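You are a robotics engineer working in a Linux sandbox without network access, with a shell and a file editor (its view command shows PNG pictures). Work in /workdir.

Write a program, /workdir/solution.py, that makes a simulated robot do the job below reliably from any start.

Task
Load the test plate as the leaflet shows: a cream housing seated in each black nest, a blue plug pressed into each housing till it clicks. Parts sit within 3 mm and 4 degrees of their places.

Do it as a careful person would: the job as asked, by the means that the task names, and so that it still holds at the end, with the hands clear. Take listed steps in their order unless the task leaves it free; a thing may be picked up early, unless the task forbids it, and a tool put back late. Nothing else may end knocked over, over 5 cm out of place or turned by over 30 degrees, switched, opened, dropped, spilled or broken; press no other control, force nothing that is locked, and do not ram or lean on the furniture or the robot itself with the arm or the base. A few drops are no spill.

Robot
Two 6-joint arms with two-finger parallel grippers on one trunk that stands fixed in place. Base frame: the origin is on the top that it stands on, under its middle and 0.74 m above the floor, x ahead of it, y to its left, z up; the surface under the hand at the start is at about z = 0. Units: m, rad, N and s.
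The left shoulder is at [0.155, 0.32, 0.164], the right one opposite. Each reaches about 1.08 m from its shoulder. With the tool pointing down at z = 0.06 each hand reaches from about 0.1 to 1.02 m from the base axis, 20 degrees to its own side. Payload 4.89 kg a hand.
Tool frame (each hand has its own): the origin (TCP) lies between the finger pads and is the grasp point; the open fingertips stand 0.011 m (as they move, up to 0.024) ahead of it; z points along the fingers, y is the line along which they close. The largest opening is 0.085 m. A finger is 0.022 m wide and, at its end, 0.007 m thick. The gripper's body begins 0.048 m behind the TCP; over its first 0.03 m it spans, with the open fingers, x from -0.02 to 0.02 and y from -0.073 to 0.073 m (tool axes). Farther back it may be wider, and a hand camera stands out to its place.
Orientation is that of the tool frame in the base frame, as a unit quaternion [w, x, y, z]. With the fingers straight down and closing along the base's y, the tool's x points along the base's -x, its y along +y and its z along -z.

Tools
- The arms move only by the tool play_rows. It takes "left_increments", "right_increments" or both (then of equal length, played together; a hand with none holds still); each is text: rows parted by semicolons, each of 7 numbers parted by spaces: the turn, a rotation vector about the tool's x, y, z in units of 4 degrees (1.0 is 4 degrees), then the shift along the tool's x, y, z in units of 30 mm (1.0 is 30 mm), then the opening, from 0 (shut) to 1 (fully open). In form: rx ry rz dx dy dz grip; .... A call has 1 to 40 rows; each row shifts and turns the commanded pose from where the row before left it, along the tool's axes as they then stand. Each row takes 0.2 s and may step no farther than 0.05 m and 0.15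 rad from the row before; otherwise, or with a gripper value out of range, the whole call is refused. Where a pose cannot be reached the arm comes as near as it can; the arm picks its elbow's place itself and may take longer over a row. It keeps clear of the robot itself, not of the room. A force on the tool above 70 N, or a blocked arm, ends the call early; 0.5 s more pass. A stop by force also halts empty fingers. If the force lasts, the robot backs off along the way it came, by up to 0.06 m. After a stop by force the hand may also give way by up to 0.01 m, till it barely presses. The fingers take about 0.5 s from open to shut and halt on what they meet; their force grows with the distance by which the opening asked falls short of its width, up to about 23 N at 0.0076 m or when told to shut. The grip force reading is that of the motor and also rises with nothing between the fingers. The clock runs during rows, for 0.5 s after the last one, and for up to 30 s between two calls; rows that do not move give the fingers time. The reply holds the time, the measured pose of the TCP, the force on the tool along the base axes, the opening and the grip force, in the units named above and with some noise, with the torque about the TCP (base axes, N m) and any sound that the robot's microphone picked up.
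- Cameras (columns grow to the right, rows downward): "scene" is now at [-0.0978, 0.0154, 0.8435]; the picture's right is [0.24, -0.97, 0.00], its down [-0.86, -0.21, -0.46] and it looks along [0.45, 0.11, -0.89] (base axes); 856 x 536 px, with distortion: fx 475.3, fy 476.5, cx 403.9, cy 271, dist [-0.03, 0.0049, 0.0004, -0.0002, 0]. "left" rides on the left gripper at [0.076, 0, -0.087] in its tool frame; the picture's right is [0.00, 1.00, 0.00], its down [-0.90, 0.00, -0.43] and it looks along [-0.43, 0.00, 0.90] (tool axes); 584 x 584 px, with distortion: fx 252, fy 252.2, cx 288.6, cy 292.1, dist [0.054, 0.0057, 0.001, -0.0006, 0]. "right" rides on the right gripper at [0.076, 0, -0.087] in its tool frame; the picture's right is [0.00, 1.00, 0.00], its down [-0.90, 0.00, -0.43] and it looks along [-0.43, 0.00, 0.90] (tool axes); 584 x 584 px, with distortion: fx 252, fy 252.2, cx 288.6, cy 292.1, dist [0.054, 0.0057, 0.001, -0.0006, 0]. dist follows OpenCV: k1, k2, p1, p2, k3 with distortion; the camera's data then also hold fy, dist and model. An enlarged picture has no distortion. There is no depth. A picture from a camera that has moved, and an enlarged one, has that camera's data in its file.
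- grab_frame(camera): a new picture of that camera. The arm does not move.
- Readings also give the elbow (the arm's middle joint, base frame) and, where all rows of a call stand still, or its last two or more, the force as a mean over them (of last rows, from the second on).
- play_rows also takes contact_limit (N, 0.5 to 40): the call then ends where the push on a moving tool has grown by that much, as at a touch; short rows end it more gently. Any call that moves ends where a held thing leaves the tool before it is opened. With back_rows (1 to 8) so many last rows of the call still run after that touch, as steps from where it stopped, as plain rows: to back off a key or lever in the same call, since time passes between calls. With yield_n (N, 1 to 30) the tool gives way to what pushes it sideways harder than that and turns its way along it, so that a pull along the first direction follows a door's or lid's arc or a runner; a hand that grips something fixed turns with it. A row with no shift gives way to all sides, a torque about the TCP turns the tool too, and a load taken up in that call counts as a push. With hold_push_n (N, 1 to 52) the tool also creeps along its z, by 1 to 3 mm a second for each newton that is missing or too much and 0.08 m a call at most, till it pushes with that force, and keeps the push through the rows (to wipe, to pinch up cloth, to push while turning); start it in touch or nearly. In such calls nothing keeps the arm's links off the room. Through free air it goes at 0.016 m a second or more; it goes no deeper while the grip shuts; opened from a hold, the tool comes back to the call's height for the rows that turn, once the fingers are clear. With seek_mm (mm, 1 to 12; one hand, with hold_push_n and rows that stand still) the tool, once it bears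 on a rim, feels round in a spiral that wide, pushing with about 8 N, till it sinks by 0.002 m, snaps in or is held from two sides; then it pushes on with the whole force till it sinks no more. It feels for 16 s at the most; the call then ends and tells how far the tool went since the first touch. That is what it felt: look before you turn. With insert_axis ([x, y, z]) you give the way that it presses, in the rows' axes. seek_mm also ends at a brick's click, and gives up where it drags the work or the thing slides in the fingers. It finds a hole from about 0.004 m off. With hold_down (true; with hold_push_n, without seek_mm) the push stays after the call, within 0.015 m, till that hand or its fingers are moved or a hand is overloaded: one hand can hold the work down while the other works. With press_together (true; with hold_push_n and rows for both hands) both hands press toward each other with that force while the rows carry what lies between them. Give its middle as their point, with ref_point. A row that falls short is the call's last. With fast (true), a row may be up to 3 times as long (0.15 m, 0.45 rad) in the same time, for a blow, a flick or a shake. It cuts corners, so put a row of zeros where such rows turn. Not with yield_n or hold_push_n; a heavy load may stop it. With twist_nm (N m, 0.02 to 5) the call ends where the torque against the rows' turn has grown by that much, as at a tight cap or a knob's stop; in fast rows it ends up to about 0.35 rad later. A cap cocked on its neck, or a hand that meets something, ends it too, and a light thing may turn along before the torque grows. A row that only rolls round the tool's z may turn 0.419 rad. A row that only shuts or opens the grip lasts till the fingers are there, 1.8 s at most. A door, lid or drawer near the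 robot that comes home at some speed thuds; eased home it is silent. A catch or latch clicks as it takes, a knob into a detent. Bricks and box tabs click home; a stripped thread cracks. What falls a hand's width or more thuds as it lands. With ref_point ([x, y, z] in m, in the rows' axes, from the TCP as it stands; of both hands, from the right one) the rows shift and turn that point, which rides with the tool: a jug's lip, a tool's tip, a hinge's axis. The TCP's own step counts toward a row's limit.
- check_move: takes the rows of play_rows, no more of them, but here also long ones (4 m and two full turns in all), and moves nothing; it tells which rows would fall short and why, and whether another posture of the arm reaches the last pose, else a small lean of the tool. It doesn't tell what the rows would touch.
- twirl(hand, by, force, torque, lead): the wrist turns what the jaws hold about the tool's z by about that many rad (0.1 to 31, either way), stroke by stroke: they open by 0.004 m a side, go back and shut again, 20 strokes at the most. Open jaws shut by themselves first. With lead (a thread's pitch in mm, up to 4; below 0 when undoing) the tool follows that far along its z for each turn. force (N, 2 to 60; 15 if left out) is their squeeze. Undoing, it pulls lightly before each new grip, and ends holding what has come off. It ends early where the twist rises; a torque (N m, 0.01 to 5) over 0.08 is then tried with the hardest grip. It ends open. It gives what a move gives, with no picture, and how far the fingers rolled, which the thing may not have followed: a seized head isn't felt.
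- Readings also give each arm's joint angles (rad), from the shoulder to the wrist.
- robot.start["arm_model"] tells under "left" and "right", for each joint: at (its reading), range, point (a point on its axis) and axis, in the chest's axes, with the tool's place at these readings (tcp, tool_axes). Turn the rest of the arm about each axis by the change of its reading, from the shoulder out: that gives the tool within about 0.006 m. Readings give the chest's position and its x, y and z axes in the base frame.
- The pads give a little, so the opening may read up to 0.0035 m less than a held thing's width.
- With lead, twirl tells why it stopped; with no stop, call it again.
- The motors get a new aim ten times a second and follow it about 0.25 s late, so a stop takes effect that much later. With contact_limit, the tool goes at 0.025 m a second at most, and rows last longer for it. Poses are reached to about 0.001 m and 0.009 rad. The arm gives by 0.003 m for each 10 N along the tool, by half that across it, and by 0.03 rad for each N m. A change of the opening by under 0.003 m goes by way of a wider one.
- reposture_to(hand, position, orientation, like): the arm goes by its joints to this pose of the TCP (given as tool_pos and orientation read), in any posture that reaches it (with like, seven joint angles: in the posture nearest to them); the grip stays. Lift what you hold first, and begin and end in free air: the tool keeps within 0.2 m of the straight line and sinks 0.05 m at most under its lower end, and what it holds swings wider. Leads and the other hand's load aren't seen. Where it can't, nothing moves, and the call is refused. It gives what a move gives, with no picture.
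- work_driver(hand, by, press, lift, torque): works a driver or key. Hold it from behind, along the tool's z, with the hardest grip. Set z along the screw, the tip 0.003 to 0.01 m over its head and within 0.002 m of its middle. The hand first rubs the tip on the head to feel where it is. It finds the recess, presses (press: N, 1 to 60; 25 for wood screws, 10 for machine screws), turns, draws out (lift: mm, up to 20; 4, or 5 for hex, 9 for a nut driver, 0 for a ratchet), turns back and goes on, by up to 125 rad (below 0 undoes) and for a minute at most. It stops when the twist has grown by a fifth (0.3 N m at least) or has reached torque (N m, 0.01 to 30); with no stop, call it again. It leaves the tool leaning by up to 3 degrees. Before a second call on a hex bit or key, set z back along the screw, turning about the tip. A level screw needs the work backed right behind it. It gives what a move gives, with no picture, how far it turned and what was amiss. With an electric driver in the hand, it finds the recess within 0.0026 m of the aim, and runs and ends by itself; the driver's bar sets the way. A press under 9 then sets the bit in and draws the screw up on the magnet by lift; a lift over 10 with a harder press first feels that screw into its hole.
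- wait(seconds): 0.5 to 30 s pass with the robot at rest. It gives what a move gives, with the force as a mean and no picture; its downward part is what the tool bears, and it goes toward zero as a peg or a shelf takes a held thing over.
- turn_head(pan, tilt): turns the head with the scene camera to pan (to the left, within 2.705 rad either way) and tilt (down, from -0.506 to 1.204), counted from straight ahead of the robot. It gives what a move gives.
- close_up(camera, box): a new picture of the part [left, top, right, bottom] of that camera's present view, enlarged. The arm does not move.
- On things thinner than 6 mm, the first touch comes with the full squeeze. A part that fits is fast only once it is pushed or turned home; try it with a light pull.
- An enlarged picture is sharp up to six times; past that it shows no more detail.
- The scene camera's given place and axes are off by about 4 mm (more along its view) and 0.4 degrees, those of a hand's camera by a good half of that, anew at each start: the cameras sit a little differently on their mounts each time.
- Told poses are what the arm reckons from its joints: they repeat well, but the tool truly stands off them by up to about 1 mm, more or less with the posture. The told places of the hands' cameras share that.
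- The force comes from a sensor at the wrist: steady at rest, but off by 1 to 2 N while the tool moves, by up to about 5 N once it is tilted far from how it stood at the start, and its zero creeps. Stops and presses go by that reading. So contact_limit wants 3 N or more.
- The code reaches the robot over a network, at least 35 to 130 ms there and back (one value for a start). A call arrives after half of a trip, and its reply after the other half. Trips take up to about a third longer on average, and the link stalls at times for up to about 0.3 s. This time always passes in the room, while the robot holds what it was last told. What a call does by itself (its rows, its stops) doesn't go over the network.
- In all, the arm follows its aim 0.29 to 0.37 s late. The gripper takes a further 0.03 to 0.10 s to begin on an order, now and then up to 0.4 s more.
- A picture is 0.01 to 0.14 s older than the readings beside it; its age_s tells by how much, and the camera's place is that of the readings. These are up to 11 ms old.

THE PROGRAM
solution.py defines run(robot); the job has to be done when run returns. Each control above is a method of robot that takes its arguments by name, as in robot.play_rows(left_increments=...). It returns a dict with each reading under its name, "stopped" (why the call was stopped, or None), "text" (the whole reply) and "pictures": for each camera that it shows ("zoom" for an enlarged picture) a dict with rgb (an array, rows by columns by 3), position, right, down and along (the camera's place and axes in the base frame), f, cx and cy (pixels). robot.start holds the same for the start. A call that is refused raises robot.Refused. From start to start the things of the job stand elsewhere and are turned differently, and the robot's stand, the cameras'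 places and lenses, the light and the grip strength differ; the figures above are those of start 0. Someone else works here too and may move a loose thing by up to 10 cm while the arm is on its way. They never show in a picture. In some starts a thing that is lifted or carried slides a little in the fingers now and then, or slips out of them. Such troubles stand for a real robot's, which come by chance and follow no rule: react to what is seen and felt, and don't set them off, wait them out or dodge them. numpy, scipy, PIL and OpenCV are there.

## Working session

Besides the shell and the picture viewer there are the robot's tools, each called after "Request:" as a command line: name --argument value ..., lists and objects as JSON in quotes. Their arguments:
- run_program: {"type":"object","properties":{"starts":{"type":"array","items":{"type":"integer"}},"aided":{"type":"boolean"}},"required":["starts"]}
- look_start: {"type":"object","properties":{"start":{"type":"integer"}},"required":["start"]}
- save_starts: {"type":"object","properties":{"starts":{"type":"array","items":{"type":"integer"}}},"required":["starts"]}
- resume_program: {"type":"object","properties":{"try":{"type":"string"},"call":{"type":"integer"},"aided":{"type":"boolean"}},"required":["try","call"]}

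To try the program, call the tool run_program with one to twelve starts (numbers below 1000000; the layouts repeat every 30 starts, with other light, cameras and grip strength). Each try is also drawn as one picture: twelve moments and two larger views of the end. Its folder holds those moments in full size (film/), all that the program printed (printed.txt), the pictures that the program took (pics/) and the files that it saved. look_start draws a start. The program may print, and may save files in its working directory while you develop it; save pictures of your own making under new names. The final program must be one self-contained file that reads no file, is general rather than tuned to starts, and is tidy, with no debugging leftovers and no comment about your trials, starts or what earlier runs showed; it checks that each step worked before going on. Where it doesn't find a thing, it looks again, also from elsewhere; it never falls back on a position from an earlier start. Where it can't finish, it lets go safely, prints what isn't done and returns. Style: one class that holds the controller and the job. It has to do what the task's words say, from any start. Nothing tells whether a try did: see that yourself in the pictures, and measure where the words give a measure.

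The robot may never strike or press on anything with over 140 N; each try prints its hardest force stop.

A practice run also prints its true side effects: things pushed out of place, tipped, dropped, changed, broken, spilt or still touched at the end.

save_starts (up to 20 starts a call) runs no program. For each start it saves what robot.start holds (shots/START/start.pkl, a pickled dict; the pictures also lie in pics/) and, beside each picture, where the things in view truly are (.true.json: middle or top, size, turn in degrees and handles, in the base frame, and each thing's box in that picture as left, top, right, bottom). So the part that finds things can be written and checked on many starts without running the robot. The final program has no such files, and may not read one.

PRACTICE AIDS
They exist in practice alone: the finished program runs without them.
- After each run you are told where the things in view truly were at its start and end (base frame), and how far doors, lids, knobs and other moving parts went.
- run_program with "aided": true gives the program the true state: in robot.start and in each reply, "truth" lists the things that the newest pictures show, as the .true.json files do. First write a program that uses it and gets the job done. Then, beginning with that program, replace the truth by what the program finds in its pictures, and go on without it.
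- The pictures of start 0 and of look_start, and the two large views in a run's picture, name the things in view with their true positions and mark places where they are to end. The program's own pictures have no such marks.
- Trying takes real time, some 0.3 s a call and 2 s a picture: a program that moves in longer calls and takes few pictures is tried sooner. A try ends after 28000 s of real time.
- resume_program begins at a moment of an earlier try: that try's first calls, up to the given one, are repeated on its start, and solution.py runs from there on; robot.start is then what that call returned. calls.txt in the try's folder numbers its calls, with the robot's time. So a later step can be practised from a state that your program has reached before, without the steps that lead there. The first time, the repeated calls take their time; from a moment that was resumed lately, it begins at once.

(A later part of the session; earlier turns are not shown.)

```bash
cd /workdir/dev; cat p5_fit.py p6_kind.py
```

```text
# ---------------------------------------------------------------- finding things

def best_of(pairs):
    """The pair (thing, score) with the highest score."""
    return max(pairs, key=lambda pair: pair[1])


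def better(known, other):
    """Of two pairs (thing, score), the known one unless the other scores clearly higher."""
    return other if other[1] > 1.15 * known[1] else known


def level_grid(low, high, cell, height):
    """Points of a level grid: rows along y, columns along x."""
    x, y = np.meshgrid(np.arange(low[0], high[0], cell), np.arange(low[1], high[1], cell))
    return np.dstack([x, y, np.full(x.shape, height)])


def colour_on(grid, view, colour):
    """The colour that a view shows at grid points (0 where hidden), and where it shows them."""
    pixels, depth = project(view, grid)
    clear = sample(view.clear, pixels) * (depth > 0.02)
    return sample(view.colours[colour], pixels) * clear, clear


def search(model, starts, views, colour, reach):
    """Slides the model's outline from each start pose over the views, level and up to reach.

    Gives for each start the best pose and its match (1 if perfect).
    """
    middles = np.array([place(T, model.middle) for T in starts])
    centre, size = middles.mean(0), length(model.size)
    cell, rim = min(size / 60, 5 * MM), 11
    half = int(0.7 * size / cell) + rim // 2
    span = cell * (half + np.ceil(np.divide(reach, cell)) * np.ones(2))
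    grid = level_grid(centre[:2] - span, centre[:2] + span + cell / 2, cell, centre[2])
    scores, seen = np.zeros((len(starts), *(np.array(grid.shape[:2]) - 2 * half)), np.float32), 0.0
    for view in views:
        shown, clear = colour_on(grid, view, colour)
        if clear.mean() < 0.1:
            continue
        seen += 1
        for score, T in zip(scores, starts):
            inside = np.zeros((2 * half + 1,) * 2, np.float32)
            for points in solids_of(model, T):
                cast = view.eye + (points - view.eye) * (view.eye[2] - centre[2]) / (view.eye[2] - points[:, 2:])
                fill(inside, (cast - centre)[:, :2] / cell + half, 1)
            ring = cv2.dilate(inside, np.ones((rim, rim))) - inside
            template = inside / max(inside.sum(), 1) - ring / max(ring.sum(), 1)
            score += cv2.matchTemplate(shown - clear / 2, template, cv2.TM_CCORR)
    found = []
    for score, T in zip(scores, starts):
        row, column = np.unravel_index(score.argmax(), score.shape)
        found.append((shift(*grid[row + half, column + half] - centre) @ T, score.max() / max(seen, 1)))
    return found


def hidden(model, points, eye):
    """Which points lie behind the model, as seen from the eye (all in the model's frame)."""
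    result = np.zeros(len(points), bool)
    for planes in model.planes:
        near = points @ planes[:, :3].T + planes[:, 3] + 0.25 * MM
        far = eye @ planes[:, :3].T + planes[:, 3] + 0.25 * MM
        with np.errstate(divide="ignore", invalid="ignore"):
            crossing = near / (near - far)
        enter = np.where(near > far, crossing, 0).max(1, initial=0)
        leave = np.where(near < far, crossing, 1).min(1, initial=1)
        result |= enter < leave
    return result


def visible_edges(model, T, view, outline_only):
    """Edge points that the view shows, each with the way across its edge (base frame)."""
    points, along, first, second, sharp = np.split(model.edges, (3, 6, 9, 12), axis=1)
    eye = place(inverse(T), view.eye)
    facing = [(normal * (eye - points)).sum(1) > 0 for normal in (first, second)]
    keep = np.flatnonzero((facing[0] != facing[1]) | (facing[0] & (sharp[:, 0] > outline_only)))
    across = np.cross(along[keep], unit(eye - points[keep]))
    pixels, _ = project(view, place(T, points[keep]))
    usable = (sample(view.clear, pixels[None])[0] > 0.99) & (length(across) > 0.25)
    points, normals, across = points[keep[usable]], (first + second)[keep[usable]], unit(across[usable])
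    across *= np.where((across * normals).sum(1) < 0, -1, 1)[:, None]
    seen = ~hidden(model, points, eye)
    if outline_only:
        seen[seen] = ~hidden(model, (points + 1.5 * MM * across)[seen], eye)
    return place(T, points[seen]), across[seen] @ T[:3, :3].T


def find_edges(model, T, view, reach, colour):
    """Searches across each visible edge of the model for the edge in the picture.

    With a colour, only the outline counts, where that colour ends. Gives the points, the ways
    across, how far off the picture's edges lie, how clear they are (0 to 1) and the pixel size.
    """
    points, across = visible_edges(model, T, view, colour is not None)
    if len(points) < 6:
        return points[:0], across[:0], *np.zeros((3, 0))
    pixel = project(view, points)[1] / view.focal[0]
    step = max(0.7 * np.median(pixel), reach / 16)
    count = int(reach / step) + 4
    offsets = np.arange(-count, count + 1) * step
    pixels, _ = project(view, points[:, None] + offsets[:, None] * across[:, None])
    if colour:
        slope = ndimage.gaussian_filter1d(sample(view.colours[colour], pixels), 1.2, axis=1, order=1)
        strength = np.maximum(-slope, 0) / 0.12
    else:
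        strength = length(ndimage.gaussian_filter1d(sample(view.tones, pixels), 1.0, axis=1, order=1)) / 0.035
    before, here, after = strength[:, :-2], strength[:, 1:-1], strength[:, 2:]
    clarity = here ** 2 / (1 + here ** 2) * ((here > before) & (here >= after))
    best = np.argmax(clarity * np.exp(-(offsets[1:-1] / max(reach, 2 * step)) ** 2), axis=1)
    before, here, after, clarity = (a[np.arange(len(best)), best] for a in (before, here, after, clarity))
    between = 0.5 * (before - after) / np.minimum(before - 2 * here + after, -1e-6)
    return points, across, offsets[1:-1][best] + step * np.clip(between, -1, 1), clarity, pixel


def fit(model, start, views, spread, reaches, colour=None, frame=np.eye(4)):
    """Moves the model from its start pose onto the edges in the views, once for each reach (mm).

    spread is the doubt about the start (three turns, three shifts, on the frame's axes). With a
    colour, the long reaches go by its outline. Gives the pose and the share of edges that agree.
    """
    T, agreement, axes = start, 0.0, frame[:3, :3]
    for reach in np.multiply(reaches, MM):
        points, across, offsets, clarity, pixel = map(np.concatenate, zip(
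            *(find_edges(model, T, view, reach, colour if reach > 4 * MM else None) for view in views)))
        if len(points) < 12:
            return T, 0.0
        middle = place(T, model.middle)
        effect = np.hstack([np.cross(points - middle, across) @ axes, across @ axes])
        moved = np.r_[rotation_of(T @ inverse(start)) @ axes, (middle - place(start, model.middle)) @ axes]
        stiffness = (max(reach, 2 * MM, 2 * np.median(pixel)) / np.asarray(spread)) ** 2
        change = np.zeros(6)
        for share in (1, 0.5, 0.33, 0.25, 0.25):
            error = (offsets - effect @ change) / np.maximum(reach * share, pixel / 2)
            weight = clarity / (1 + error ** 2) ** 2
            change = np.linalg.solve(effect.T * weight @ effect + np.diag(stiffness),
                                     effect.T * weight @ offsets - stiffness * moved)
        T = shift(*middle + axes @ change[3:]) @ turn(*axes @ change[:3]) @ shift(*-middle) @ T
        error = (offsets - effect @ change) / np.maximum(max(reach / 2, 0.6 * MM), 0.7 * pixel)
        agreement = np.mean(np.minimum(2 * clarity, 1) * np.exp(-error ** 2))
    return T, agreement


WIDE = (12, 8, 5, 4, 3, 2, 2, 1.5, 1.2)
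FINE = (4, 3, 2, 2, 1.5, 1.2, 1.2)


def mount_error(view, tool):
    """How far off a hand's camera sees its own open fingers (tool axes), and how clearly they show."""
    T, agreement = best_of(fit(PADS, tool @ shift(*start), [view], (0.001,) * 3 + (0.004,) * 3, (4, 3, 2, 1.5, 1, 0.7))
                           for start in np.multiply(block(*[(-2, 2)] * 3), MM))
    return Record(offset=(inverse(tool) @ T)[:3, 3], agreement=agreement)


def shown_share(model, T, view):
    """How much of the model lies in the clear part of the view."""
    pixels, depth = project(view, place(T, model.points))
    return np.mean(sample(view.clear, pixels[None])[0] * (depth > 0.02))


def best_views(model, T, views, count, colour="none"):
    """The views that show the model largest and most completely."""
    middle = place(T, model.middle)
    worth = [shown_share(model, T, uncovered(view, middle, colour)) ** 3 * np.sqrt(view.focal[0]) / length(view.eye - middle)
             for view in views]
    return [views[k] for k in np.argsort(worth)[::-1][:count]]


def lying(model, headings, *turns):
    """The model on the bench with its middle over the origin: in each turn, at so many headings."""
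    return [turn(z=k * 2 * np.pi / headings) @ shift(*-place(T, model.middle)[:2], -place(T, model.points)[:, 2].min()) @ T
            for T in turns for k in range(headings)]


LOOSE = (0.15, 0.15, 0.2, 0.02, 0.02, 0.008)


def coloured_share(kind, T, view):
    """How much of what the view shows of a part at T has the part's colour."""
    inside = np.zeros_like(view.clear)
    for points in solids_of(kind.model, T):
        fill(inside, project(view, points)[0], 1)
    inside *= view.clear
    return (inside * view.colours[kind.colour]).sum() / max(inside.sum(), 1)


def refit(kind, start, views):
    """The pose of a part that lies about at start, and its worth: how well its edges and colour fit (0 to 1)."""
    middle = place(start, kind.model.middle)
    plain = [uncovered(view, middle, kind.colour) for view in views]
    T, _ = fit(kind.model, start, plain, LOOSE, (16, 12, 8, 6, 5), kind.colour)
    T, agreement = fit(kind.model, T, [uncovered(view, middle) for view in views], LOOSE, (6, *FINE))
    shown = np.mean([shown_share(kind.model, T, view) for view in plain])
    return T, agreement * search(kind.model, [T], plain, kind.colour, 2 * MM)[0][1] / np.sqrt(max(shown, 0.4))


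def polish(model, T, view, spread, frame):
    """Tries the fit from poses that look much like T, tipped about the frame's y, while one agrees better."""
    best = fit(model, T, [view], spread, FINE, None, frame)
    for _ in range(3):
        T, agreement = best
        middle, axis = place(T, model.middle), frame[:3, 1]
        ray = unit(middle - view.eye)
        starts = [shift(*middle + along * MM * ray + aside * MM * np.cross(ray, axis))
                  @ turn(*tip * axis) @ shift(*-middle) @ T
                  for along, aside, tip in block((-5, 0, 5), (0,), (-0.1, 0, 0.1)) + block((0,), (-4, 4), (0,))]
        best = best_of([best, *(fit(model, start, [view], spread, FINE, None, frame) for start in starts)])
        if best[1] < agreement + 0.02:
            break
    return best


GRIPPED = (0.02, 0.2, 0.02, 0.01, 0.002, 0.01)


def fit_in_hand(kind, start, view, tool):
    """The pose of a held part that may have slid and tipped between the pads, and how well it agrees."""
    model, middle, step = kind.model, place(start, kind.model.middle), kind.model.size[2] / 26
    starts = [shift(*middle + tool[:3, :3] @ (x * step, 0, z * step)) @ turn(*tip * tool[:3, 1]) @ shift(*-middle) @ start
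              for x, z, tip in block((-3, -1, 1, 3), (-1, 1, 3, 5, 7), (-0.16, 0, 0.16))]
    starts += [start, fit(model, start, [view], GRIPPED, WIDE, kind.colour, tool)[0]]
    fits = [fit(model, T, [view], GRIPPED, (6, 4, 3, 2, 1.5), None, tool) for T in starts]
    T, _ = best_of((T, agreement * np.sqrt(shown_share(model, T, view))) for T, agreement in fits)
    return polish(model, T, view, GRIPPED, tool)


def identify(kind, rests, spot, levels, views, reach, top=None):
    """The pose in which a part lies near a spot, in one of the rests on one of the levels, and its worth.

    Poses are favoured in which the part's top points the way expected, if one is given.
    """
    def liking(pair):
        return pair[1] * (1 if top is None or pair[0][:3, 2] @ top > 0.9 else 0.85)

    starts = [shift(*spot[:2], level) @ rest for level in levels for rest in rests]
    views = best_views(kind.model, starts[0], views, 3, kind.colour)
    plain = [uncovered(view, place(starts[-1], kind.model.middle), kind.colour) for view in views]
    found = search(kind.model, starts, plain, kind.colour, reach)
    found.sort(key=liking, reverse=True)
    tried, results = [], [(starts[0], 0.0)]
    for start, match in found:
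        if match < max(0.13, 0.6 * found[0][1]) or len(tried) > 7 * len(levels) + len(rests) / 60:
            break
        if all(apart(start, other)[1] > 0.45 or abs(start - other)[2, 3] > 0.01 for other in tried):
            tried.append(start)
            results.append(refit(kind, start, views[:2]))
    return max(results, key=liking)


CELL = 4 * MM
BENCH = level_grid((-0.24, -0.5), (0.84, 1.12), CELL, 0.0)


def likely_spots(kind, views, allowed, level):
    """Allowed places on a level where the views agree on a patch of the kind's colour, each with its score."""
    shown, clear = np.sum([colour_on(BENCH + UP * (level + kind.core), view, kind.colour) for view in views], 0)
    share = shown / (clear + 0.3)
    width = kind.model.size.min() / CELL
    score = ndimage.gaussian_filter(share, 0.25 * width) - ndimage.gaussian_filter(share, 2 * width)
    peaks = (score == ndimage.maximum_filter(score, int(1.5 * width))) & (score > 0.15) & allowed
    return list(zip(BENCH[peaks] + UP * level, score[peaks]))


LEVEL = (1e-4, 1e-4, 0.05, 0.01, 0.01, 1e-5)


def find_plate(views):
    """The plate's pose and how well it fits, by its three black nests."""
    starts = [shift(0.35, 0.3) @ turn(z=yaw) for yaw in np.arange(-40, 41, 4) * DEGREE]
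    start, match = best_of(search(NEST_TOPS, starts, views, "black", (0.3, 0.6)))
    T, agreement = fit(PLATE, start, best_views(PLATE, start, views, 2), LEVEL, (10, 8, 6, 4, 3, 3, 2))
    return T, agreement * (match > 0.15)


def find_leaflet(views, plate):
    """The pose of the leaflet behind the plate and how well it fits."""
    starts = [shift(*plate[:2, 3] + (0.17, 0)) @ turn(z=yaw) for yaw in np.arange(-24, 25, 3) * DEGREE]
    start, _ = best_of(search(BOARD_FOOT, starts, views, "white", (0.11, 0.25)))
    views = best_views(BOARD, start, views, 4)
    return best_of(fit(BOARD, start @ shift(y=aside), views, (0.002, 0.002, 0.1, 0.02, 0.03, 0.001),
                       (30, 20, 12, 8, 5, 4), "white") for aside in np.arange(-3, 4) * 0.03)


# ---------------------------------------------------------------- the two kinds of part

QUARTER = np.pi / 2
ON_SIDE = [turn(x=QUARTER), turn(x=-QUARTER)]


def pinch(point, frame, width, cost, spare=27.0, inset=8.0, aside=0.0):
    """A grasp along the frame's -z, closing along its y, on a point inset from the fingertips (mm)."""
    tool = shift(*np.multiply(point, MM)) @ frame @ DOWN @ shift(aside * MM, 0, inset * MM - fingertip(width * MM))
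    return Record(tool=tool, width=width * MM, opening=min((width + spare) * MM, WIDEST), cost=cost)


def fits_round(grasp, model):
    """Whether the gripper has room round the part, both open and shut."""
    def gap(opening):
        balls = gripper_balls(opening)
        return room_gaps(place(grasp.tool, balls[:, :3]), balls[:, 3], [solid(model.boxes)]).min()
    return gap(grasp.opening) > 2 * MM and gap(grasp.width) > -2.5 * MM


def housing_grasps():
    """Across the flat sides from any way round, and on the slab under the tube for one on its side.

    For narrow places there are grasps from above all along the housing, with the hand only just open.
    """
    sides = [(6, 42), (-8, 42), (20, 42), (6, 52), (-12, 54), (30, 52), (36, 40), (10, 26), (-35, 26), (-50, 26)]
    for pitch, flip in itertools.product(np.arange(24) * 15 * DEGREE, (0, np.pi)):
        frame = turn(y=pitch) @ turn(z=flip)
        across = [pinch((x, 0, z), frame, 51, np.hypot(x - 6, z - 42) / 60) for x, z in sides]
        along = [pinch((x, 0, 23.5), turn(x=QUARTER) @ frame, 18.5, 0.5, 9, 2) for x in range(-36, -61, -4)]
        yield from [grasp for grasp in across if fits_round(grasp, HOUSING)][:3]
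        yield from [grasp for grasp in along if fits_round(grasp, HOUSING)][:1]
    for x, flip in itertools.product(np.arange(-58, 67, 4), (0, np.pi)):
        z, width = (33, 51) if x < -20 else (48, 51) if x < 48 else (80, 30 if x < 56 else 26)
        grasp = pinch((x, 0, z), turn(z=flip), width, 0.6 + abs(x - 6) / 60, 12)
        if fits_round(grasp, HOUSING):
            yield grasp


def plug_grasps():
    """On the knob with the pads above the flange; for one that has toppled on the rim, end to end or aslant."""
    for pitch in np.arange(-5, 6) * 11 * DEGREE:
        aside = 8 * np.sin(pitch)
        inset = (7.5 - (11 - abs(aside)) * abs(np.sin(pitch))) / np.cos(pitch)
        yield pinch((0, 0, 20.5), turn(y=pitch), 18, 0, 27, inset, aside)
    for pitch in np.arange(4, 21) * 15 * DEGREE:
        yield pinch((0, 0, 8.75), turn(y=pitch), 29, 0.5, 20, 4)
    for side in ON_SIDE:
        yield pinch((0, 0, 13), side, 26, 0.6, 20, 5)
    for side, pitch in itertools.product((1, -1), np.arange(12) * 30 * DEGREE):
        yield pinch((0, 0, 12.2), turn(x=side * QUARTER / 2) @ turn(y=pitch), 30, 1.2, 16, 6)


def carried(balls, T):
    return np.c_[place(T, balls[:, :3]), balls[:, 3]]


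def grasp_table(grasps, balls, spins):
    """The grasps as tables, repeated for each spin about z that leaves the part the same."""
    grasps = [Record(**{**vars(grasp), "tool": turn(z=spin * 2 * np.pi / spins) @ grasp.tool})
              for spin, grasp in itertools.product(range(spins), grasps)]
    return Record(
        spins=spins, **{name: np.array([vars(grasp)[name] for grasp in grasps]) for name in vars(grasps[0])},
        open=np.array([gripper_balls(grasp.opening) for grasp in grasps]),
        shut=np.array([gripper_balls(grasp.width) for grasp in grasps]),
        loaded=np.array([np.vstack([gripper_balls(grasp.width), carried(balls, inverse(grasp.tool))])
                         for grasp in grasps]))


def tipped(*degrees):
    return [turn(y=angle * DEGREE) for angle in degrees]


def every_way_up(count):
    """Turns that bring evenly spread sides of a thing to the top."""
    return [turn(y=np.arccos(1 - (2 * k + 1) / count)) @ turn(z=2.4 * k) for k in range(count)]


HOUSING_BALLS = np.array(block((-50, -17, 17, 50), (0,), (25, 52, 80))) @ np.eye(3, 4) * MM + (0, 0, 0, 0.026)
PLUG_BALLS = np.array([(0, 0, 13, 15)]) * MM

# rests: how a part may lie on level ground; tumbles: how else it may lie, leaning on something.
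# stands: how it may be put down on the bench, the most useful first.
HOUSINGS = Record(
    name="housing", model=HOUSING, colour="cream", core=0.035, reach=0.047, hover=0.1, backing=0.015, leeway=4.5 * MM,
    balls=HOUSING_BALLS,
    boxes=np.array([[(-70.5, -26, 0), (46, 26, 67)], [(-73.5, -19, 51), (-27, 19, 89.5)],
                    [(-27, -14.5, 66), (10, 14.5, 80.6)], [(11.3, -15, 66), (47, 15, 86)],
                    [(46, -18, 11), (73.5, 18, 67)], [(46, -13, 66), (73.5, 13, 93)],
                    [(38, 6, 85), (53, 12, 104.5)]]) * MM,
    grasps=grasp_table(housing_grasps(), HOUSING_BALLS, 1),
    rests=lying(HOUSING, 24, *tipped(0, 90, -90, 180), *ON_SIDE), tumbles=lying(HOUSING, 18, *every_way_up(100)),
    stands=[lying(HOUSING, 8, *turns) for turns in (tipped(0, -10.5), tipped(90), ON_SIDE)])
PLUGS = Record(
    name="plug", model=PLUG, colour="blue", core=0.012, reach=0.02, hover=0.08, backing=0.0, leeway=6 * MM,
    balls=PLUG_BALLS,
    boxes=PLUG.boxes, grasps=grasp_table(plug_grasps(), PLUG_BALLS, 16),
    rests=lying(PLUG, 1, *tipped(0, 180)) + lying(PLUG, 16, *tipped(57, 110)),
    tumbles=lying(PLUG, 16, *tipped(25, 45, 70, 90, 125, 150)),
    stands=[lying(PLUG, 8 if tilt else 1, *tipped(tilt)) for tilt in (0, 57, 110, 135)])

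# Where a housing sits on the plate, and a plug in its housing.
SEATS = [shift(-19.5 * MM, y * MM, 31 * MM) @ turn(z=np.pi) for y in NEST_Y]
PORT = shift(-4.9 * MM, 0, 72.5 * MM)
```

```bash
cd /workdir/dev; cat p7_plan.py p3_arm.py
```

```text
# ---------------------------------------------------------------- planning

def floor(height):
    return solid([[(-2, -2, -1), (2, 2, height)]])


def obstacles_of(parts):
    return [solid(part.kind.boxes, part.pose, part.margin) for part in parts]


def new_part(kind, T, margin=0.0):
    """margin: how far off the pose may be; doubts: added to the cost of grasps that have failed."""
    return Record(kind=kind, pose=T, margin=margin, nest=None, clicked=False, handled=0,
                  doubts=dict.fromkeys(SIDE, 0.0))


def middle_of(part):
    return place(part.pose, part.kind.model.middle)


def fixtures_of(plate, leaflet, wall):
    """The plate, the leaflet, the walls ahead and to the right, and the next work place with its own leaflet."""
    border = plate[1, 3] - 0.38
    return [solid(PLATE.boxes, plate),
            solid([[(-0.004, -0.22, 0), (0.01, 0.22, 0.308)]], leaflet @ turn(y=np.arctan2(150, 264)), 0.004),
            solid([[(wall, -2, 0), (2, 2, 2)], [(-2, -2, 0), (2, border - 0.73, 2)],
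                   [(plate[0, 3] - 0.14, -2, 0), (2, border, 0.14)], [(wall - 0.25, -2, 0), (2, border, 0.28)]])]


def parkings(hand, swing, obstacles):
    """Upright postures out of the other arm's way: as the arm stands, then swung to either side."""
    low, high = free_swings(hand, swing, obstacles)
    others = np.clip([-0.8, -1.6, 0.6, 2.4], min(low + 0.04, swing), max(high - 0.04, swing))
    return [hanging(hand, s, 0.27, 0.62) for s in [swing, *(s for s in dict.fromkeys(others) if abs(s - swing) > 0.1)]]


def access(hand, kind, T, obstacles, swings, wanted=True):
    """What each wanted grasp costs this arm on a part at T (infinite where it fails), with its postures.

    The open hand has to get in and out along its own axis, and the part has to come up, either
    straight or back along the hand.
    """
    grasps = kind.grasps
    tools = T @ grasps.tool
    lean = angle_between(tools[:, :3, 2], -UP)

    def tested(cost, poses, balls, room):
        alive = np.flatnonzero(np.isfinite(cost))
        joints, cost = solve(hand, poses[alive]), cost.copy()
        joints[(joints[:, 0] < swings[0]) | (joints[:, 0] > swings[1])] = np.nan
        gaps = clearance(hand, joints, balls[alive], room)
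        cost[alive] += np.where(gaps > 2 * MM, 0.1 * ramp(gaps, 0.025, 0) ** 2, np.inf)
        return cost

    joints = np.nan_to_num(solve(hand, tools))
    strain = np.maximum(0.25 - np.minimum(joints - JOINT_LOW, JOINT_HIGH - joints), 0).sum(1)
    cost = np.where(wanted & (lean < 63 * DEGREE), 1.2 * lean ** 2 + 0.4 * lean + 2 * strain, np.inf)
    cost = tested(cost, tools, grasps.shut, obstacles + [floor(0)])
    cost = tested(cost, tools, grasps.shut[:, -1:], [solid(kind.boxes, T)])
    for back in np.linspace(0, kind.hover, 4):
        cost = tested(cost, tools @ shift(z=-back), grasps.open, obstacles + [floor(0)])
    cost = tested(cost, shift(z=0.025) @ tools, grasps.shut, obstacles)
    raised = shift(z=0.025) @ T @ shift(x=kind.backing) @ grasps.tool
    lifts = np.array([shift(z=0.03) @ raised, raised @ shift(z=-0.04), shift(z=0.11) @ tools])
    costs = np.array([tested(cost + 0.1 * number, lift, grasps.loaded, obstacles + [floor(0.02)])
                      for number, lift in enumerate(lifts)])
    return Record(cost=costs.min(0), joints=joints, lifts=lifts[costs.argmin(0), np.arange(len(tools))])


def plan_look(point, eyes, obstacles, postures, random):
    """A posture from which a hand's camera sees a point from near, and a parking for the other arm.

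    It keeps away from the eyes: the places from which the point has been seen before.
    """
    target = np.array([0.04, 0, 0.22])
    sight = np.linspace(CAMERA[:3, 3], target, 12)[4:8]
    balls = np.vstack([gripper_balls(WIDEST), np.c_[sight, [0.01] * len(sight)]])
    eighths = np.arange(8) * np.pi / 4
    tools = np.array([shift(*point) @ turn(z=way) @ turn(y=lean) @ turn(z=roll) @ DOWN @ shift(*-target)
                      for lean in (0.1, 0.35, 0.65) for way in eighths for roll in eighths])
    looks = []
    for hand, other in OTHER.items():
        joints = solve(hand, tools)
        low, high = free_swings(hand, postures[hand][0], obstacles)
        joints[(joints[:, 0] < low) | (joints[:, 0] > high)] = np.nan
        costs = angle_between(tools[:, :3, 2], -UP) + 0.15 * length(joints - postures[hand])
        costs += 0.3 * random.random(len(costs))
        for eye in eyes:
            costs += ramp(length((tools @ CAMERA)[:, :3, 3] - eye), 0.15, 0)
        for parking in parkings(other, postures[other][0], obstacles):
            free = np.flatnonzero(clearance(hand, joints, balls, obstacles + arm_rods(other, parking)) > 0.015)
            if len(free):
                best = free[costs[free].argmin()]
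                looks.append(Record(hand=hand, cost=costs[best], postures={hand: joints[best], other: parking}))
                break
    return min(looks, key=lambda look: look.cost, default=None)


def plan_moves(part, goals, obstacles, postures, hands=SIDE, favoured=-1):
    """Ways to bring a part to one of the goal poses, the cheapest first.

    The obstacles leave the part out; postures tells how both arms stand. A plug may be taken at
    one spin and left at another. The favoured grasp is kept unless another is much better.
    """
    kind, moves = part.kind, []
    own = obstacles_of([part])
    liking = kind.grasps.cost - 0.25 * (np.arange(len(kind.grasps.cost)) == favoured)

    def by_spin(table):
        return table.reshape(kind.grasps.spins, -1, *table.shape[1:])

    for hand in hands:
        other, present = OTHER[hand], postures[hand]
        before, after = (free_swings(hand, present[0], room) for room in (obstacles + own, obstacles))
        for number, parking in enumerate(parkings(other, postures[other][0], obstacles + own)):
            room = obstacles + arm_rods(other, parking)
            take = access(hand, kind, part.pose, room, before)
            outset = by_spin(take.cost + liking + part.doubts[hand] + 0.05 * length(take.joints - present))
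            wanted = np.tile(np.isfinite(outset).any(0), kind.grasps.spins)
            for goal in goals if wanted.any() else []:
                leave = access(hand, kind, goal, room, after, wanted)
                costs = outset[:, None] + by_spin(leave.cost) + 0.15 * (number > 0)
                costs += 0.08 * length(by_spin(take.joints)[:, None] - by_spin(leave.joints))
                *spins, grasp = np.unravel_index(costs.argmin(), costs.shape)
                first, second = np.multiply(spins, costs.shape[2]) + grasp
                if np.isfinite(costs.min()):
                    moves.append(Record(
                        part=part, goal=goal, hand=hand, cost=costs.min(), first=first, second=second,
                        lift=take.lifts[first], hover=leave.lifts[second],
                        postures={hand: leave.joints[second], other: parking}))
            if any(move.hand == hand and move.cost < 0.9 for move in moves):
                break
    return sorted(moves, key=lambda move: move.cost)


# ---------------------------------------------------------------- arms

SIDE = {"left": -1, "right": 1}
OTHER = {"left": "right", "right": "left"}
JOINT_LOW = np.array([-2.9, -1.6, 0.25, -1.1, 0.4, -3.02])
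JOINT_HIGH = np.array([2.9, 1.9, 2.83, 4.7, 2.74, 3.02])
UPPER_ARM, FOREARM, OFFSET, WRIST, HAND = 0.425, 0.392, 0.134, 0.1, 0.242
# Limbs: base, shoulder, upper arm, elbow, forearm and the three parts of the wrist.
LIMB_RADII = np.array([0.06, 0.06, 0.05, 0.055, 0.04, 0.04, 0.04, 0.04])
LIMB_HULLS = np.array([0.075, 0.061, 0.081, 0.07, 0.06, 0.056, 0.056, 0.056])
# Where the balls of each limb's hull sit along it; the forearm's hull juts out past the wrist.
LIMB_BALLS = np.array([(limb, s) for limb, count in enumerate((0, 4, 10, 3, 10, 4, 4, 3))
                       for s in np.linspace(0, 1.06 if limb == 4 else 1, count)])
WIDEST = 0.085
DOWN = turn(y=np.pi)
CAMERA = shift(0.076, 0, -0.087) @ turn(y=-25.5 * DEGREE) @ turn(z=np.pi / 2)


def shoulder_of(hand):
    return np.array([0.06, -0.42 * SIDE[hand], 0.164])


def forward(hand, joints):
    """Tool poses and the ends of the limbs for a table of joint angles."""
    side, shoulder = SIDE[hand], shoulder_of(hand)
    q = np.atleast_2d(joints).T[..., None]
    out = AHEAD * np.cos(q[0]) + LEFT * np.sin(side * q[0])
    aside = side * np.cross(UP, out)
    upper, fore, raised = (out * np.sin(a) + UP * np.cos(a) for a in (q[1], q[1] + q[2], q[1] + q[2] - q[3]))
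    link = side * np.cross(aside, raised)
    elbow = shoulder + UPPER_ARM * upper
    cuff = elbow + FOREARM * fore + 0.007 * aside
    knee = cuff + (OFFSET - 0.007) * aside
    wrist = knee + WRIST * link
    z = aside * np.cos(q[4]) - raised * np.sin(q[4])
    x = -link * np.cos(q[5]) - np.cross(z, link) * np.sin(side * q[5])
    limbs = np.stack(np.broadcast_arrays(
        shoulder - 0.164 * UP, shoulder + 0.02 * UP,
        shoulder + 0.038 * aside, shoulder + 0.15 * aside,
        shoulder + 0.138 * aside - 0.009 * upper, shoulder + 0.138 * aside + 0.4 * upper,
        elbow + 0.027 * aside, elbow + 0.147 * aside,
        elbow + 0.007 * aside, cuff,
        cuff - 0.02 * aside, cuff + 0.12 * aside,
        knee - 0.01 * link, knee + 0.11 * link,
        wrist - 0.02 * z, wrist + 0.06 * z), 1)
    return pose(np.stack([x, np.cross(z, x), z], -1), wrist + HAND * z), limbs.reshape(-1, 8, 2, 3)


def solve(hand, tools):
    """Joint angles (elbow up) for a table of tool poses; NaN where a pose is too far or too near."""
    side = SIDE[hand]
    x, _, z, tcp = np.reshape(tools, (-1, 4, 4))[:, :3].transpose(2, 0, 1)
    wrist = tcp - HAND * z - shoulder_of(hand)
    with np.errstate(invalid="ignore", divide="ignore"):
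        swing = side * np.arctan2(wrist[:, 1], wrist[:, 0]) - np.arcsin(OFFSET / length(wrist[:, :2]))
        out = AHEAD * np.cos(swing)[:, None] + LEFT * np.sin(side * swing)[:, None]
        aside = side * np.cross(UP, out)
        link = side * unit(np.cross(z, aside))
        knee = wrist - WRIST * link
        reach, height = (knee * out).sum(1), knee[:, 2]
        bend = np.arccos((reach ** 2 + height ** 2 - UPPER_ARM ** 2 - FOREARM ** 2) / (2 * UPPER_ARM * FOREARM))
    lift = np.arctan2(reach, height) - np.arctan2(FOREARM * np.sin(bend), UPPER_ARM + FOREARM * np.cos(bend))
    pitch = np.arctan2(-link[:, 2], (link * out).sum(1))
    roll = side * np.arctan2(-(x * np.cross(z, link)).sum(1), -(x * link).sum(1))
    return np.stack([wrap(swing), lift, bend, wrap(lift + bend - pitch - 1.8) + 1.8,
                     angle_between(aside, z), roll], 1)


def hanging(hand, swing, reach, height, roll=0.0):
    """Joint angles with the tool straight down, so far out from the shoulder and so high."""
    side = SIDE[hand]
    tool = (shift(*shoulder_of(hand)[:2]) @ turn(z=side * swing)
            @ shift(reach, side * OFFSET, height) @ turn(z=roll) @ DOWN)
    return solve(hand, tool)[0]


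def fingertip(opening):
    """How far the fingertips stand ahead of the TCP; they swing forward as they close."""
    return np.sqrt(0.0575 ** 2 - (opening / 2 - 0.0057) ** 2) - 0.033


def gripper_balls(opening):
    """Balls (x, y, z, radius) that fill the gripper and its camera, in the tool frame."""
    half, tip = opening / MM / 2, fingertip(opening) / MM
    knuckle, crank = np.array([half + 24, tip - 48]), np.array([54 + 0.28 * half, -76 + 0.2 * half])
    finger = [(x, half + 3.6, tip - 3.6, 3.8) for x in (-7.5, 0, 7.5)]
    finger += [(x, half + 5.8, tip - back, 6) for x in (-5.5, 5.5) for back in (11, 20, 29)]
    finger += [(x, half + 14, tip - 38, 8) for x in (-6, 6)]
    finger += [(x, *knuckle + s * (crank - knuckle), 8.5) for x in (-6, 6) for s in np.linspace(0, 1, 4)]
    finger += [(x, half * s + 8, (tip - 37) * s - 60 * (1 - s), 7.5) for x in (-12, 12) for s in (0.5, 0.85)]
    body = [(0, y, -68, 21) for y in (-26, 0, 26)] + [(0, 0, z, 40) for z in (-108, -135, -165)]
    body += [(81, 0, -98, 22), (58, 0, -115, 18)] + [(-44, y, z, 19) for y in (-8, 8) for z in (-94, -110)]
    return np.vstack([finger, np.multiply(finger, (1, -1, 1, 1)), body]) * MM


def rod(a, b, radius):
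    """Obstacle: a round bar from a to b."""
    way = unit(np.subtract(b, a))
    across = unit(np.cross(way, (0.36, 0.48, 0.8)))
    return Record(pose=pose(np.c_[way, across, np.cross(way, across)], a), radius=radius,
                  boxes=np.array([[(0, 0, 0), (length(np.subtract(b, a)), 0, 0)]]))


def solid(boxes, where=np.eye(4), margin=0.0):
    """Obstacle: boxes (low corner, high corner) in a frame."""
    return Record(pose=where, radius=margin, boxes=np.array(boxes, float))


TRUNK = [rod((0, 0, 0), (0, 0, 0.09), 0.052), rod((-0.035, 0, 0.17), (-0.11, 0, 0.86), 0.04),
         rod((-0.11, 0, 0.8), (-0.11, 0, 0.9), 0.09), solid([[(-0.09, -0.032, 0.1), (0.068, 0.032, 0.18)]])]
ROOMY = 0.03


def room_gaps(centres, radii, obstacles):
    """Gap between each ball and the nearest obstacle, up to ROOMY."""
    flat, sizes = centres.reshape(-1, 3), np.broadcast_to(radii, centres.shape[:-1]).ravel()
    gaps = np.full(len(flat), ROOMY)
    for obstacle in obstacles:
        local = (flat - obstacle.pose[:3, 3]) @ obstacle.pose[:3, :3]
        low, high = obstacle.boxes[:, 0], obstacle.boxes[:, 1]
        outside = np.maximum(low.min(0) - local, local - high.max(0))
        near = np.flatnonzero((outside < (sizes + obstacle.radius + ROOMY)[:, None]).all(1))
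        outside = np.maximum(low - local[near, None], local[near, None] - high)
        distance = length(np.maximum(outside, 0)) + np.minimum(outside.max(2), 0)
        gaps[near] = np.minimum(gaps[near], distance.min(1) - sizes[near] - obstacle.radius)
    return gaps.reshape(centres.shape[:-1])


def limb_gaps(centres, radii, limbs, which):
    """Least gap between the balls and some limbs of the same arm, for each posture."""
    start, way = limbs[:, which, 0], limbs[:, which, 1] - limbs[:, which, 0]
    offset = centres[:, :, None] - start[:, None]
    along = np.clip(np.einsum("nbkc,nkc->nbk", offset, way) / (way * way).sum(-1)[:, None], 0, 1)
    distance = length(offset - along[..., None] * way[:, None])
    return (distance - LIMB_RADII[which] - radii[:, None]).min((1, 2))


def clearance(hand, joints, balls, obstacles):
    """Least gap to the room and to the arm itself for each posture; -1 where it can't be taken.

    The balls ride with the tool; each posture may have a table of its own.
    """
    joints = np.atleast_2d(joints)
    balls = np.broadcast_to(balls, (len(joints), *balls.shape[-2:]))
    gaps = np.full(len(joints), -1.0)
    valid = np.flatnonzero(((joints > JOINT_LOW) & (joints < JOINT_HIGH)).all(1))
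    limb, share = LIMB_BALLS[:, 0].astype(int), LIMB_BALLS[:, 1:]
    for first in range(0, len(valid), 200):
        rows = valid[first:first + 200]
        tools, limbs = forward(hand, joints[rows])
        held = balls[rows, :, :3] @ tools[:, :3, :3].transpose(0, 2, 1) + tools[:, None, :3, 3]
        radii = balls[rows[0], :, 3]
        arm = limbs[:, limb, 0] * (1 - share) + limbs[:, limb, 1] * share
        gaps[rows] = np.min([
            room_gaps(held, radii, obstacles).min(1),
            2 * room_gaps(arm, LIMB_HULLS[limb], obstacles).min(1),
            limb_gaps(held, radii, limbs, [0, 1, 2, 4]) - 0.025,
            limb_gaps(arm[:, limb > 4], LIMB_RADII[limb[limb > 4]], limbs, [0, 1, 2]) - 0.036,
            length(limbs[:, 7, 0, :2] - shoulder_of(hand)[:2]) - OFFSET - 0.01], 0)
    return gaps


def free_swings(hand, swing, obstacles):
    """How far the arm's first joint can turn each way before the low end of the upper arm meets something."""
    ends = []
    for limit in (JOINT_LOW[0], JOINT_HIGH[0]):
        swings = np.linspace(swing, limit, 300)
        gaps = room_gaps(forward(hand, np.c_[swings, np.zeros((300, 5))])[1][:, 2, 0], LIMB_HULLS[2], obstacles)
        blocked = np.flatnonzero(gaps < min(gaps[0] - 0.2 * MM, 4 * MM))
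        ends.append(swings[max(blocked[0] - 1, 0)] if len(blocked) else limit)
    return ends


def arm_rods(hand, joints, spare=0.0):
    """An arm as obstacles for the other one."""
    (tool,), (limbs,) = forward(hand, joints)
    radii = LIMB_RADII + np.where(np.arange(8) < 2, 0.02, 0.035) + spare
    return [rod(*ends, radius) for ends, radius in zip(limbs, radii)] + [
        rod(*place(tool, [(0, 0, -0.03), (0, 0, -0.13)]), 0.12 + spare)]


def sweep(start, end, step):
    """Joint angles on the straight way from start (left out) to end."""
    return np.linspace(start, end, int(np.abs(end - start).max() / step) + 2)[1:]


def cheapest_way(nodes, costs, needs, gaps_of):
    """The numbers of the postures on the cheapest free way from the first to the last, or None.

    A leg is tested only when the cheapest way uses it; needs is the gap wanted at each posture.
    """
    free = set()
    for _ in range(80):
        total, before = dijkstra(csr_matrix(costs), directed=False, indices=len(nodes) - 1, return_predecessors=True)
        if np.isinf(total[0]):
            break
        way = [0]
        while way[-1] != len(nodes) - 1:
            way.append(before[way[-1]])
        for a, b in set(zip(way, way[1:])) - free:
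            postures = sweep(nodes[a], nodes[b], 0.025)
            if (gaps_of(postures) < np.linspace(needs[a], needs[b], len(postures) + 1)[1:]).any():
                costs[a, b] = costs[b, a] = 0
            else:
                free.add((a, b))
        if free.issuperset(zip(way, way[1:])):
            return way
    return None


def route(hand, start, goal, gaps_of, height_cost, random):
    """A free way between two postures as a table of postures, or None; way points are drawn round the direct way."""
    if gaps_of(goal)[0] < -0.01:
        return None
    tools = forward(hand, [start, goal])[0]
    exits = [T for tool in tools for z in (0.015, 0.03, 0.05, 0.08, 0.11, 0.15, 0.2)
             for T in (shift(z=z) @ tool, tool @ shift(z=-z))]
    for count, scatter, wanted in ((0, 0, 0.015), (500, 0.06, 0.015), (1200, 0.08, 0.007), (1800, 0.16, 0.005)):
        share = random.uniform(-0.1, 1.1, (count, 1)) + random.normal(0, 0.2, (count, 6)) * (0, 0, 0, 0, 0, 1)
        drawn = start + np.clip(share, 0, 1) * (goal - start)
        drawn[:, 5] += random.normal(0, 3 * scatter, count)
        drawn = forward(hand, drawn)[0]
        drawn[:, :2, 3] += random.normal(0, scatter, (count, 2))
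        drawn[:, 2, 3] = tools[:, 2, 3].min() + random.random(count) ** 2 * (np.ptp(tools[:, 2, 3]) + 0.25)
        nodes = solve(hand, [*exits, *drawn] if count else [])
        nodes = np.vstack([start, nodes[gaps_of(nodes) >= wanted], goal])
        needs = np.full(len(nodes), wanted)
        needs[[0, -1]] = np.minimum(gaps_of(nodes[[0, -1]]) - 2 * MM, wanted)
        spots = forward(hand, nodes)[0][:, :3, 3]
        spans = cdist(spots, spots) + 0.1 * cdist(nodes, nodes)
        costs = (spans + 0.02) * np.exp(height_cost * (spots[:, None, 2] + spots[:, 2]) / 2)
        near = spans <= np.sort(spans, axis=1)[:, :16].max(1, keepdims=True)
        way = cheapest_way(nodes, costs * (near | near.T), needs, gaps_of)
        if way:
            return nodes[way][cheapest_way(nodes[way], costs[np.ix_(way, way)], needs[way], gaps_of) or slice(None)]
    return None
```

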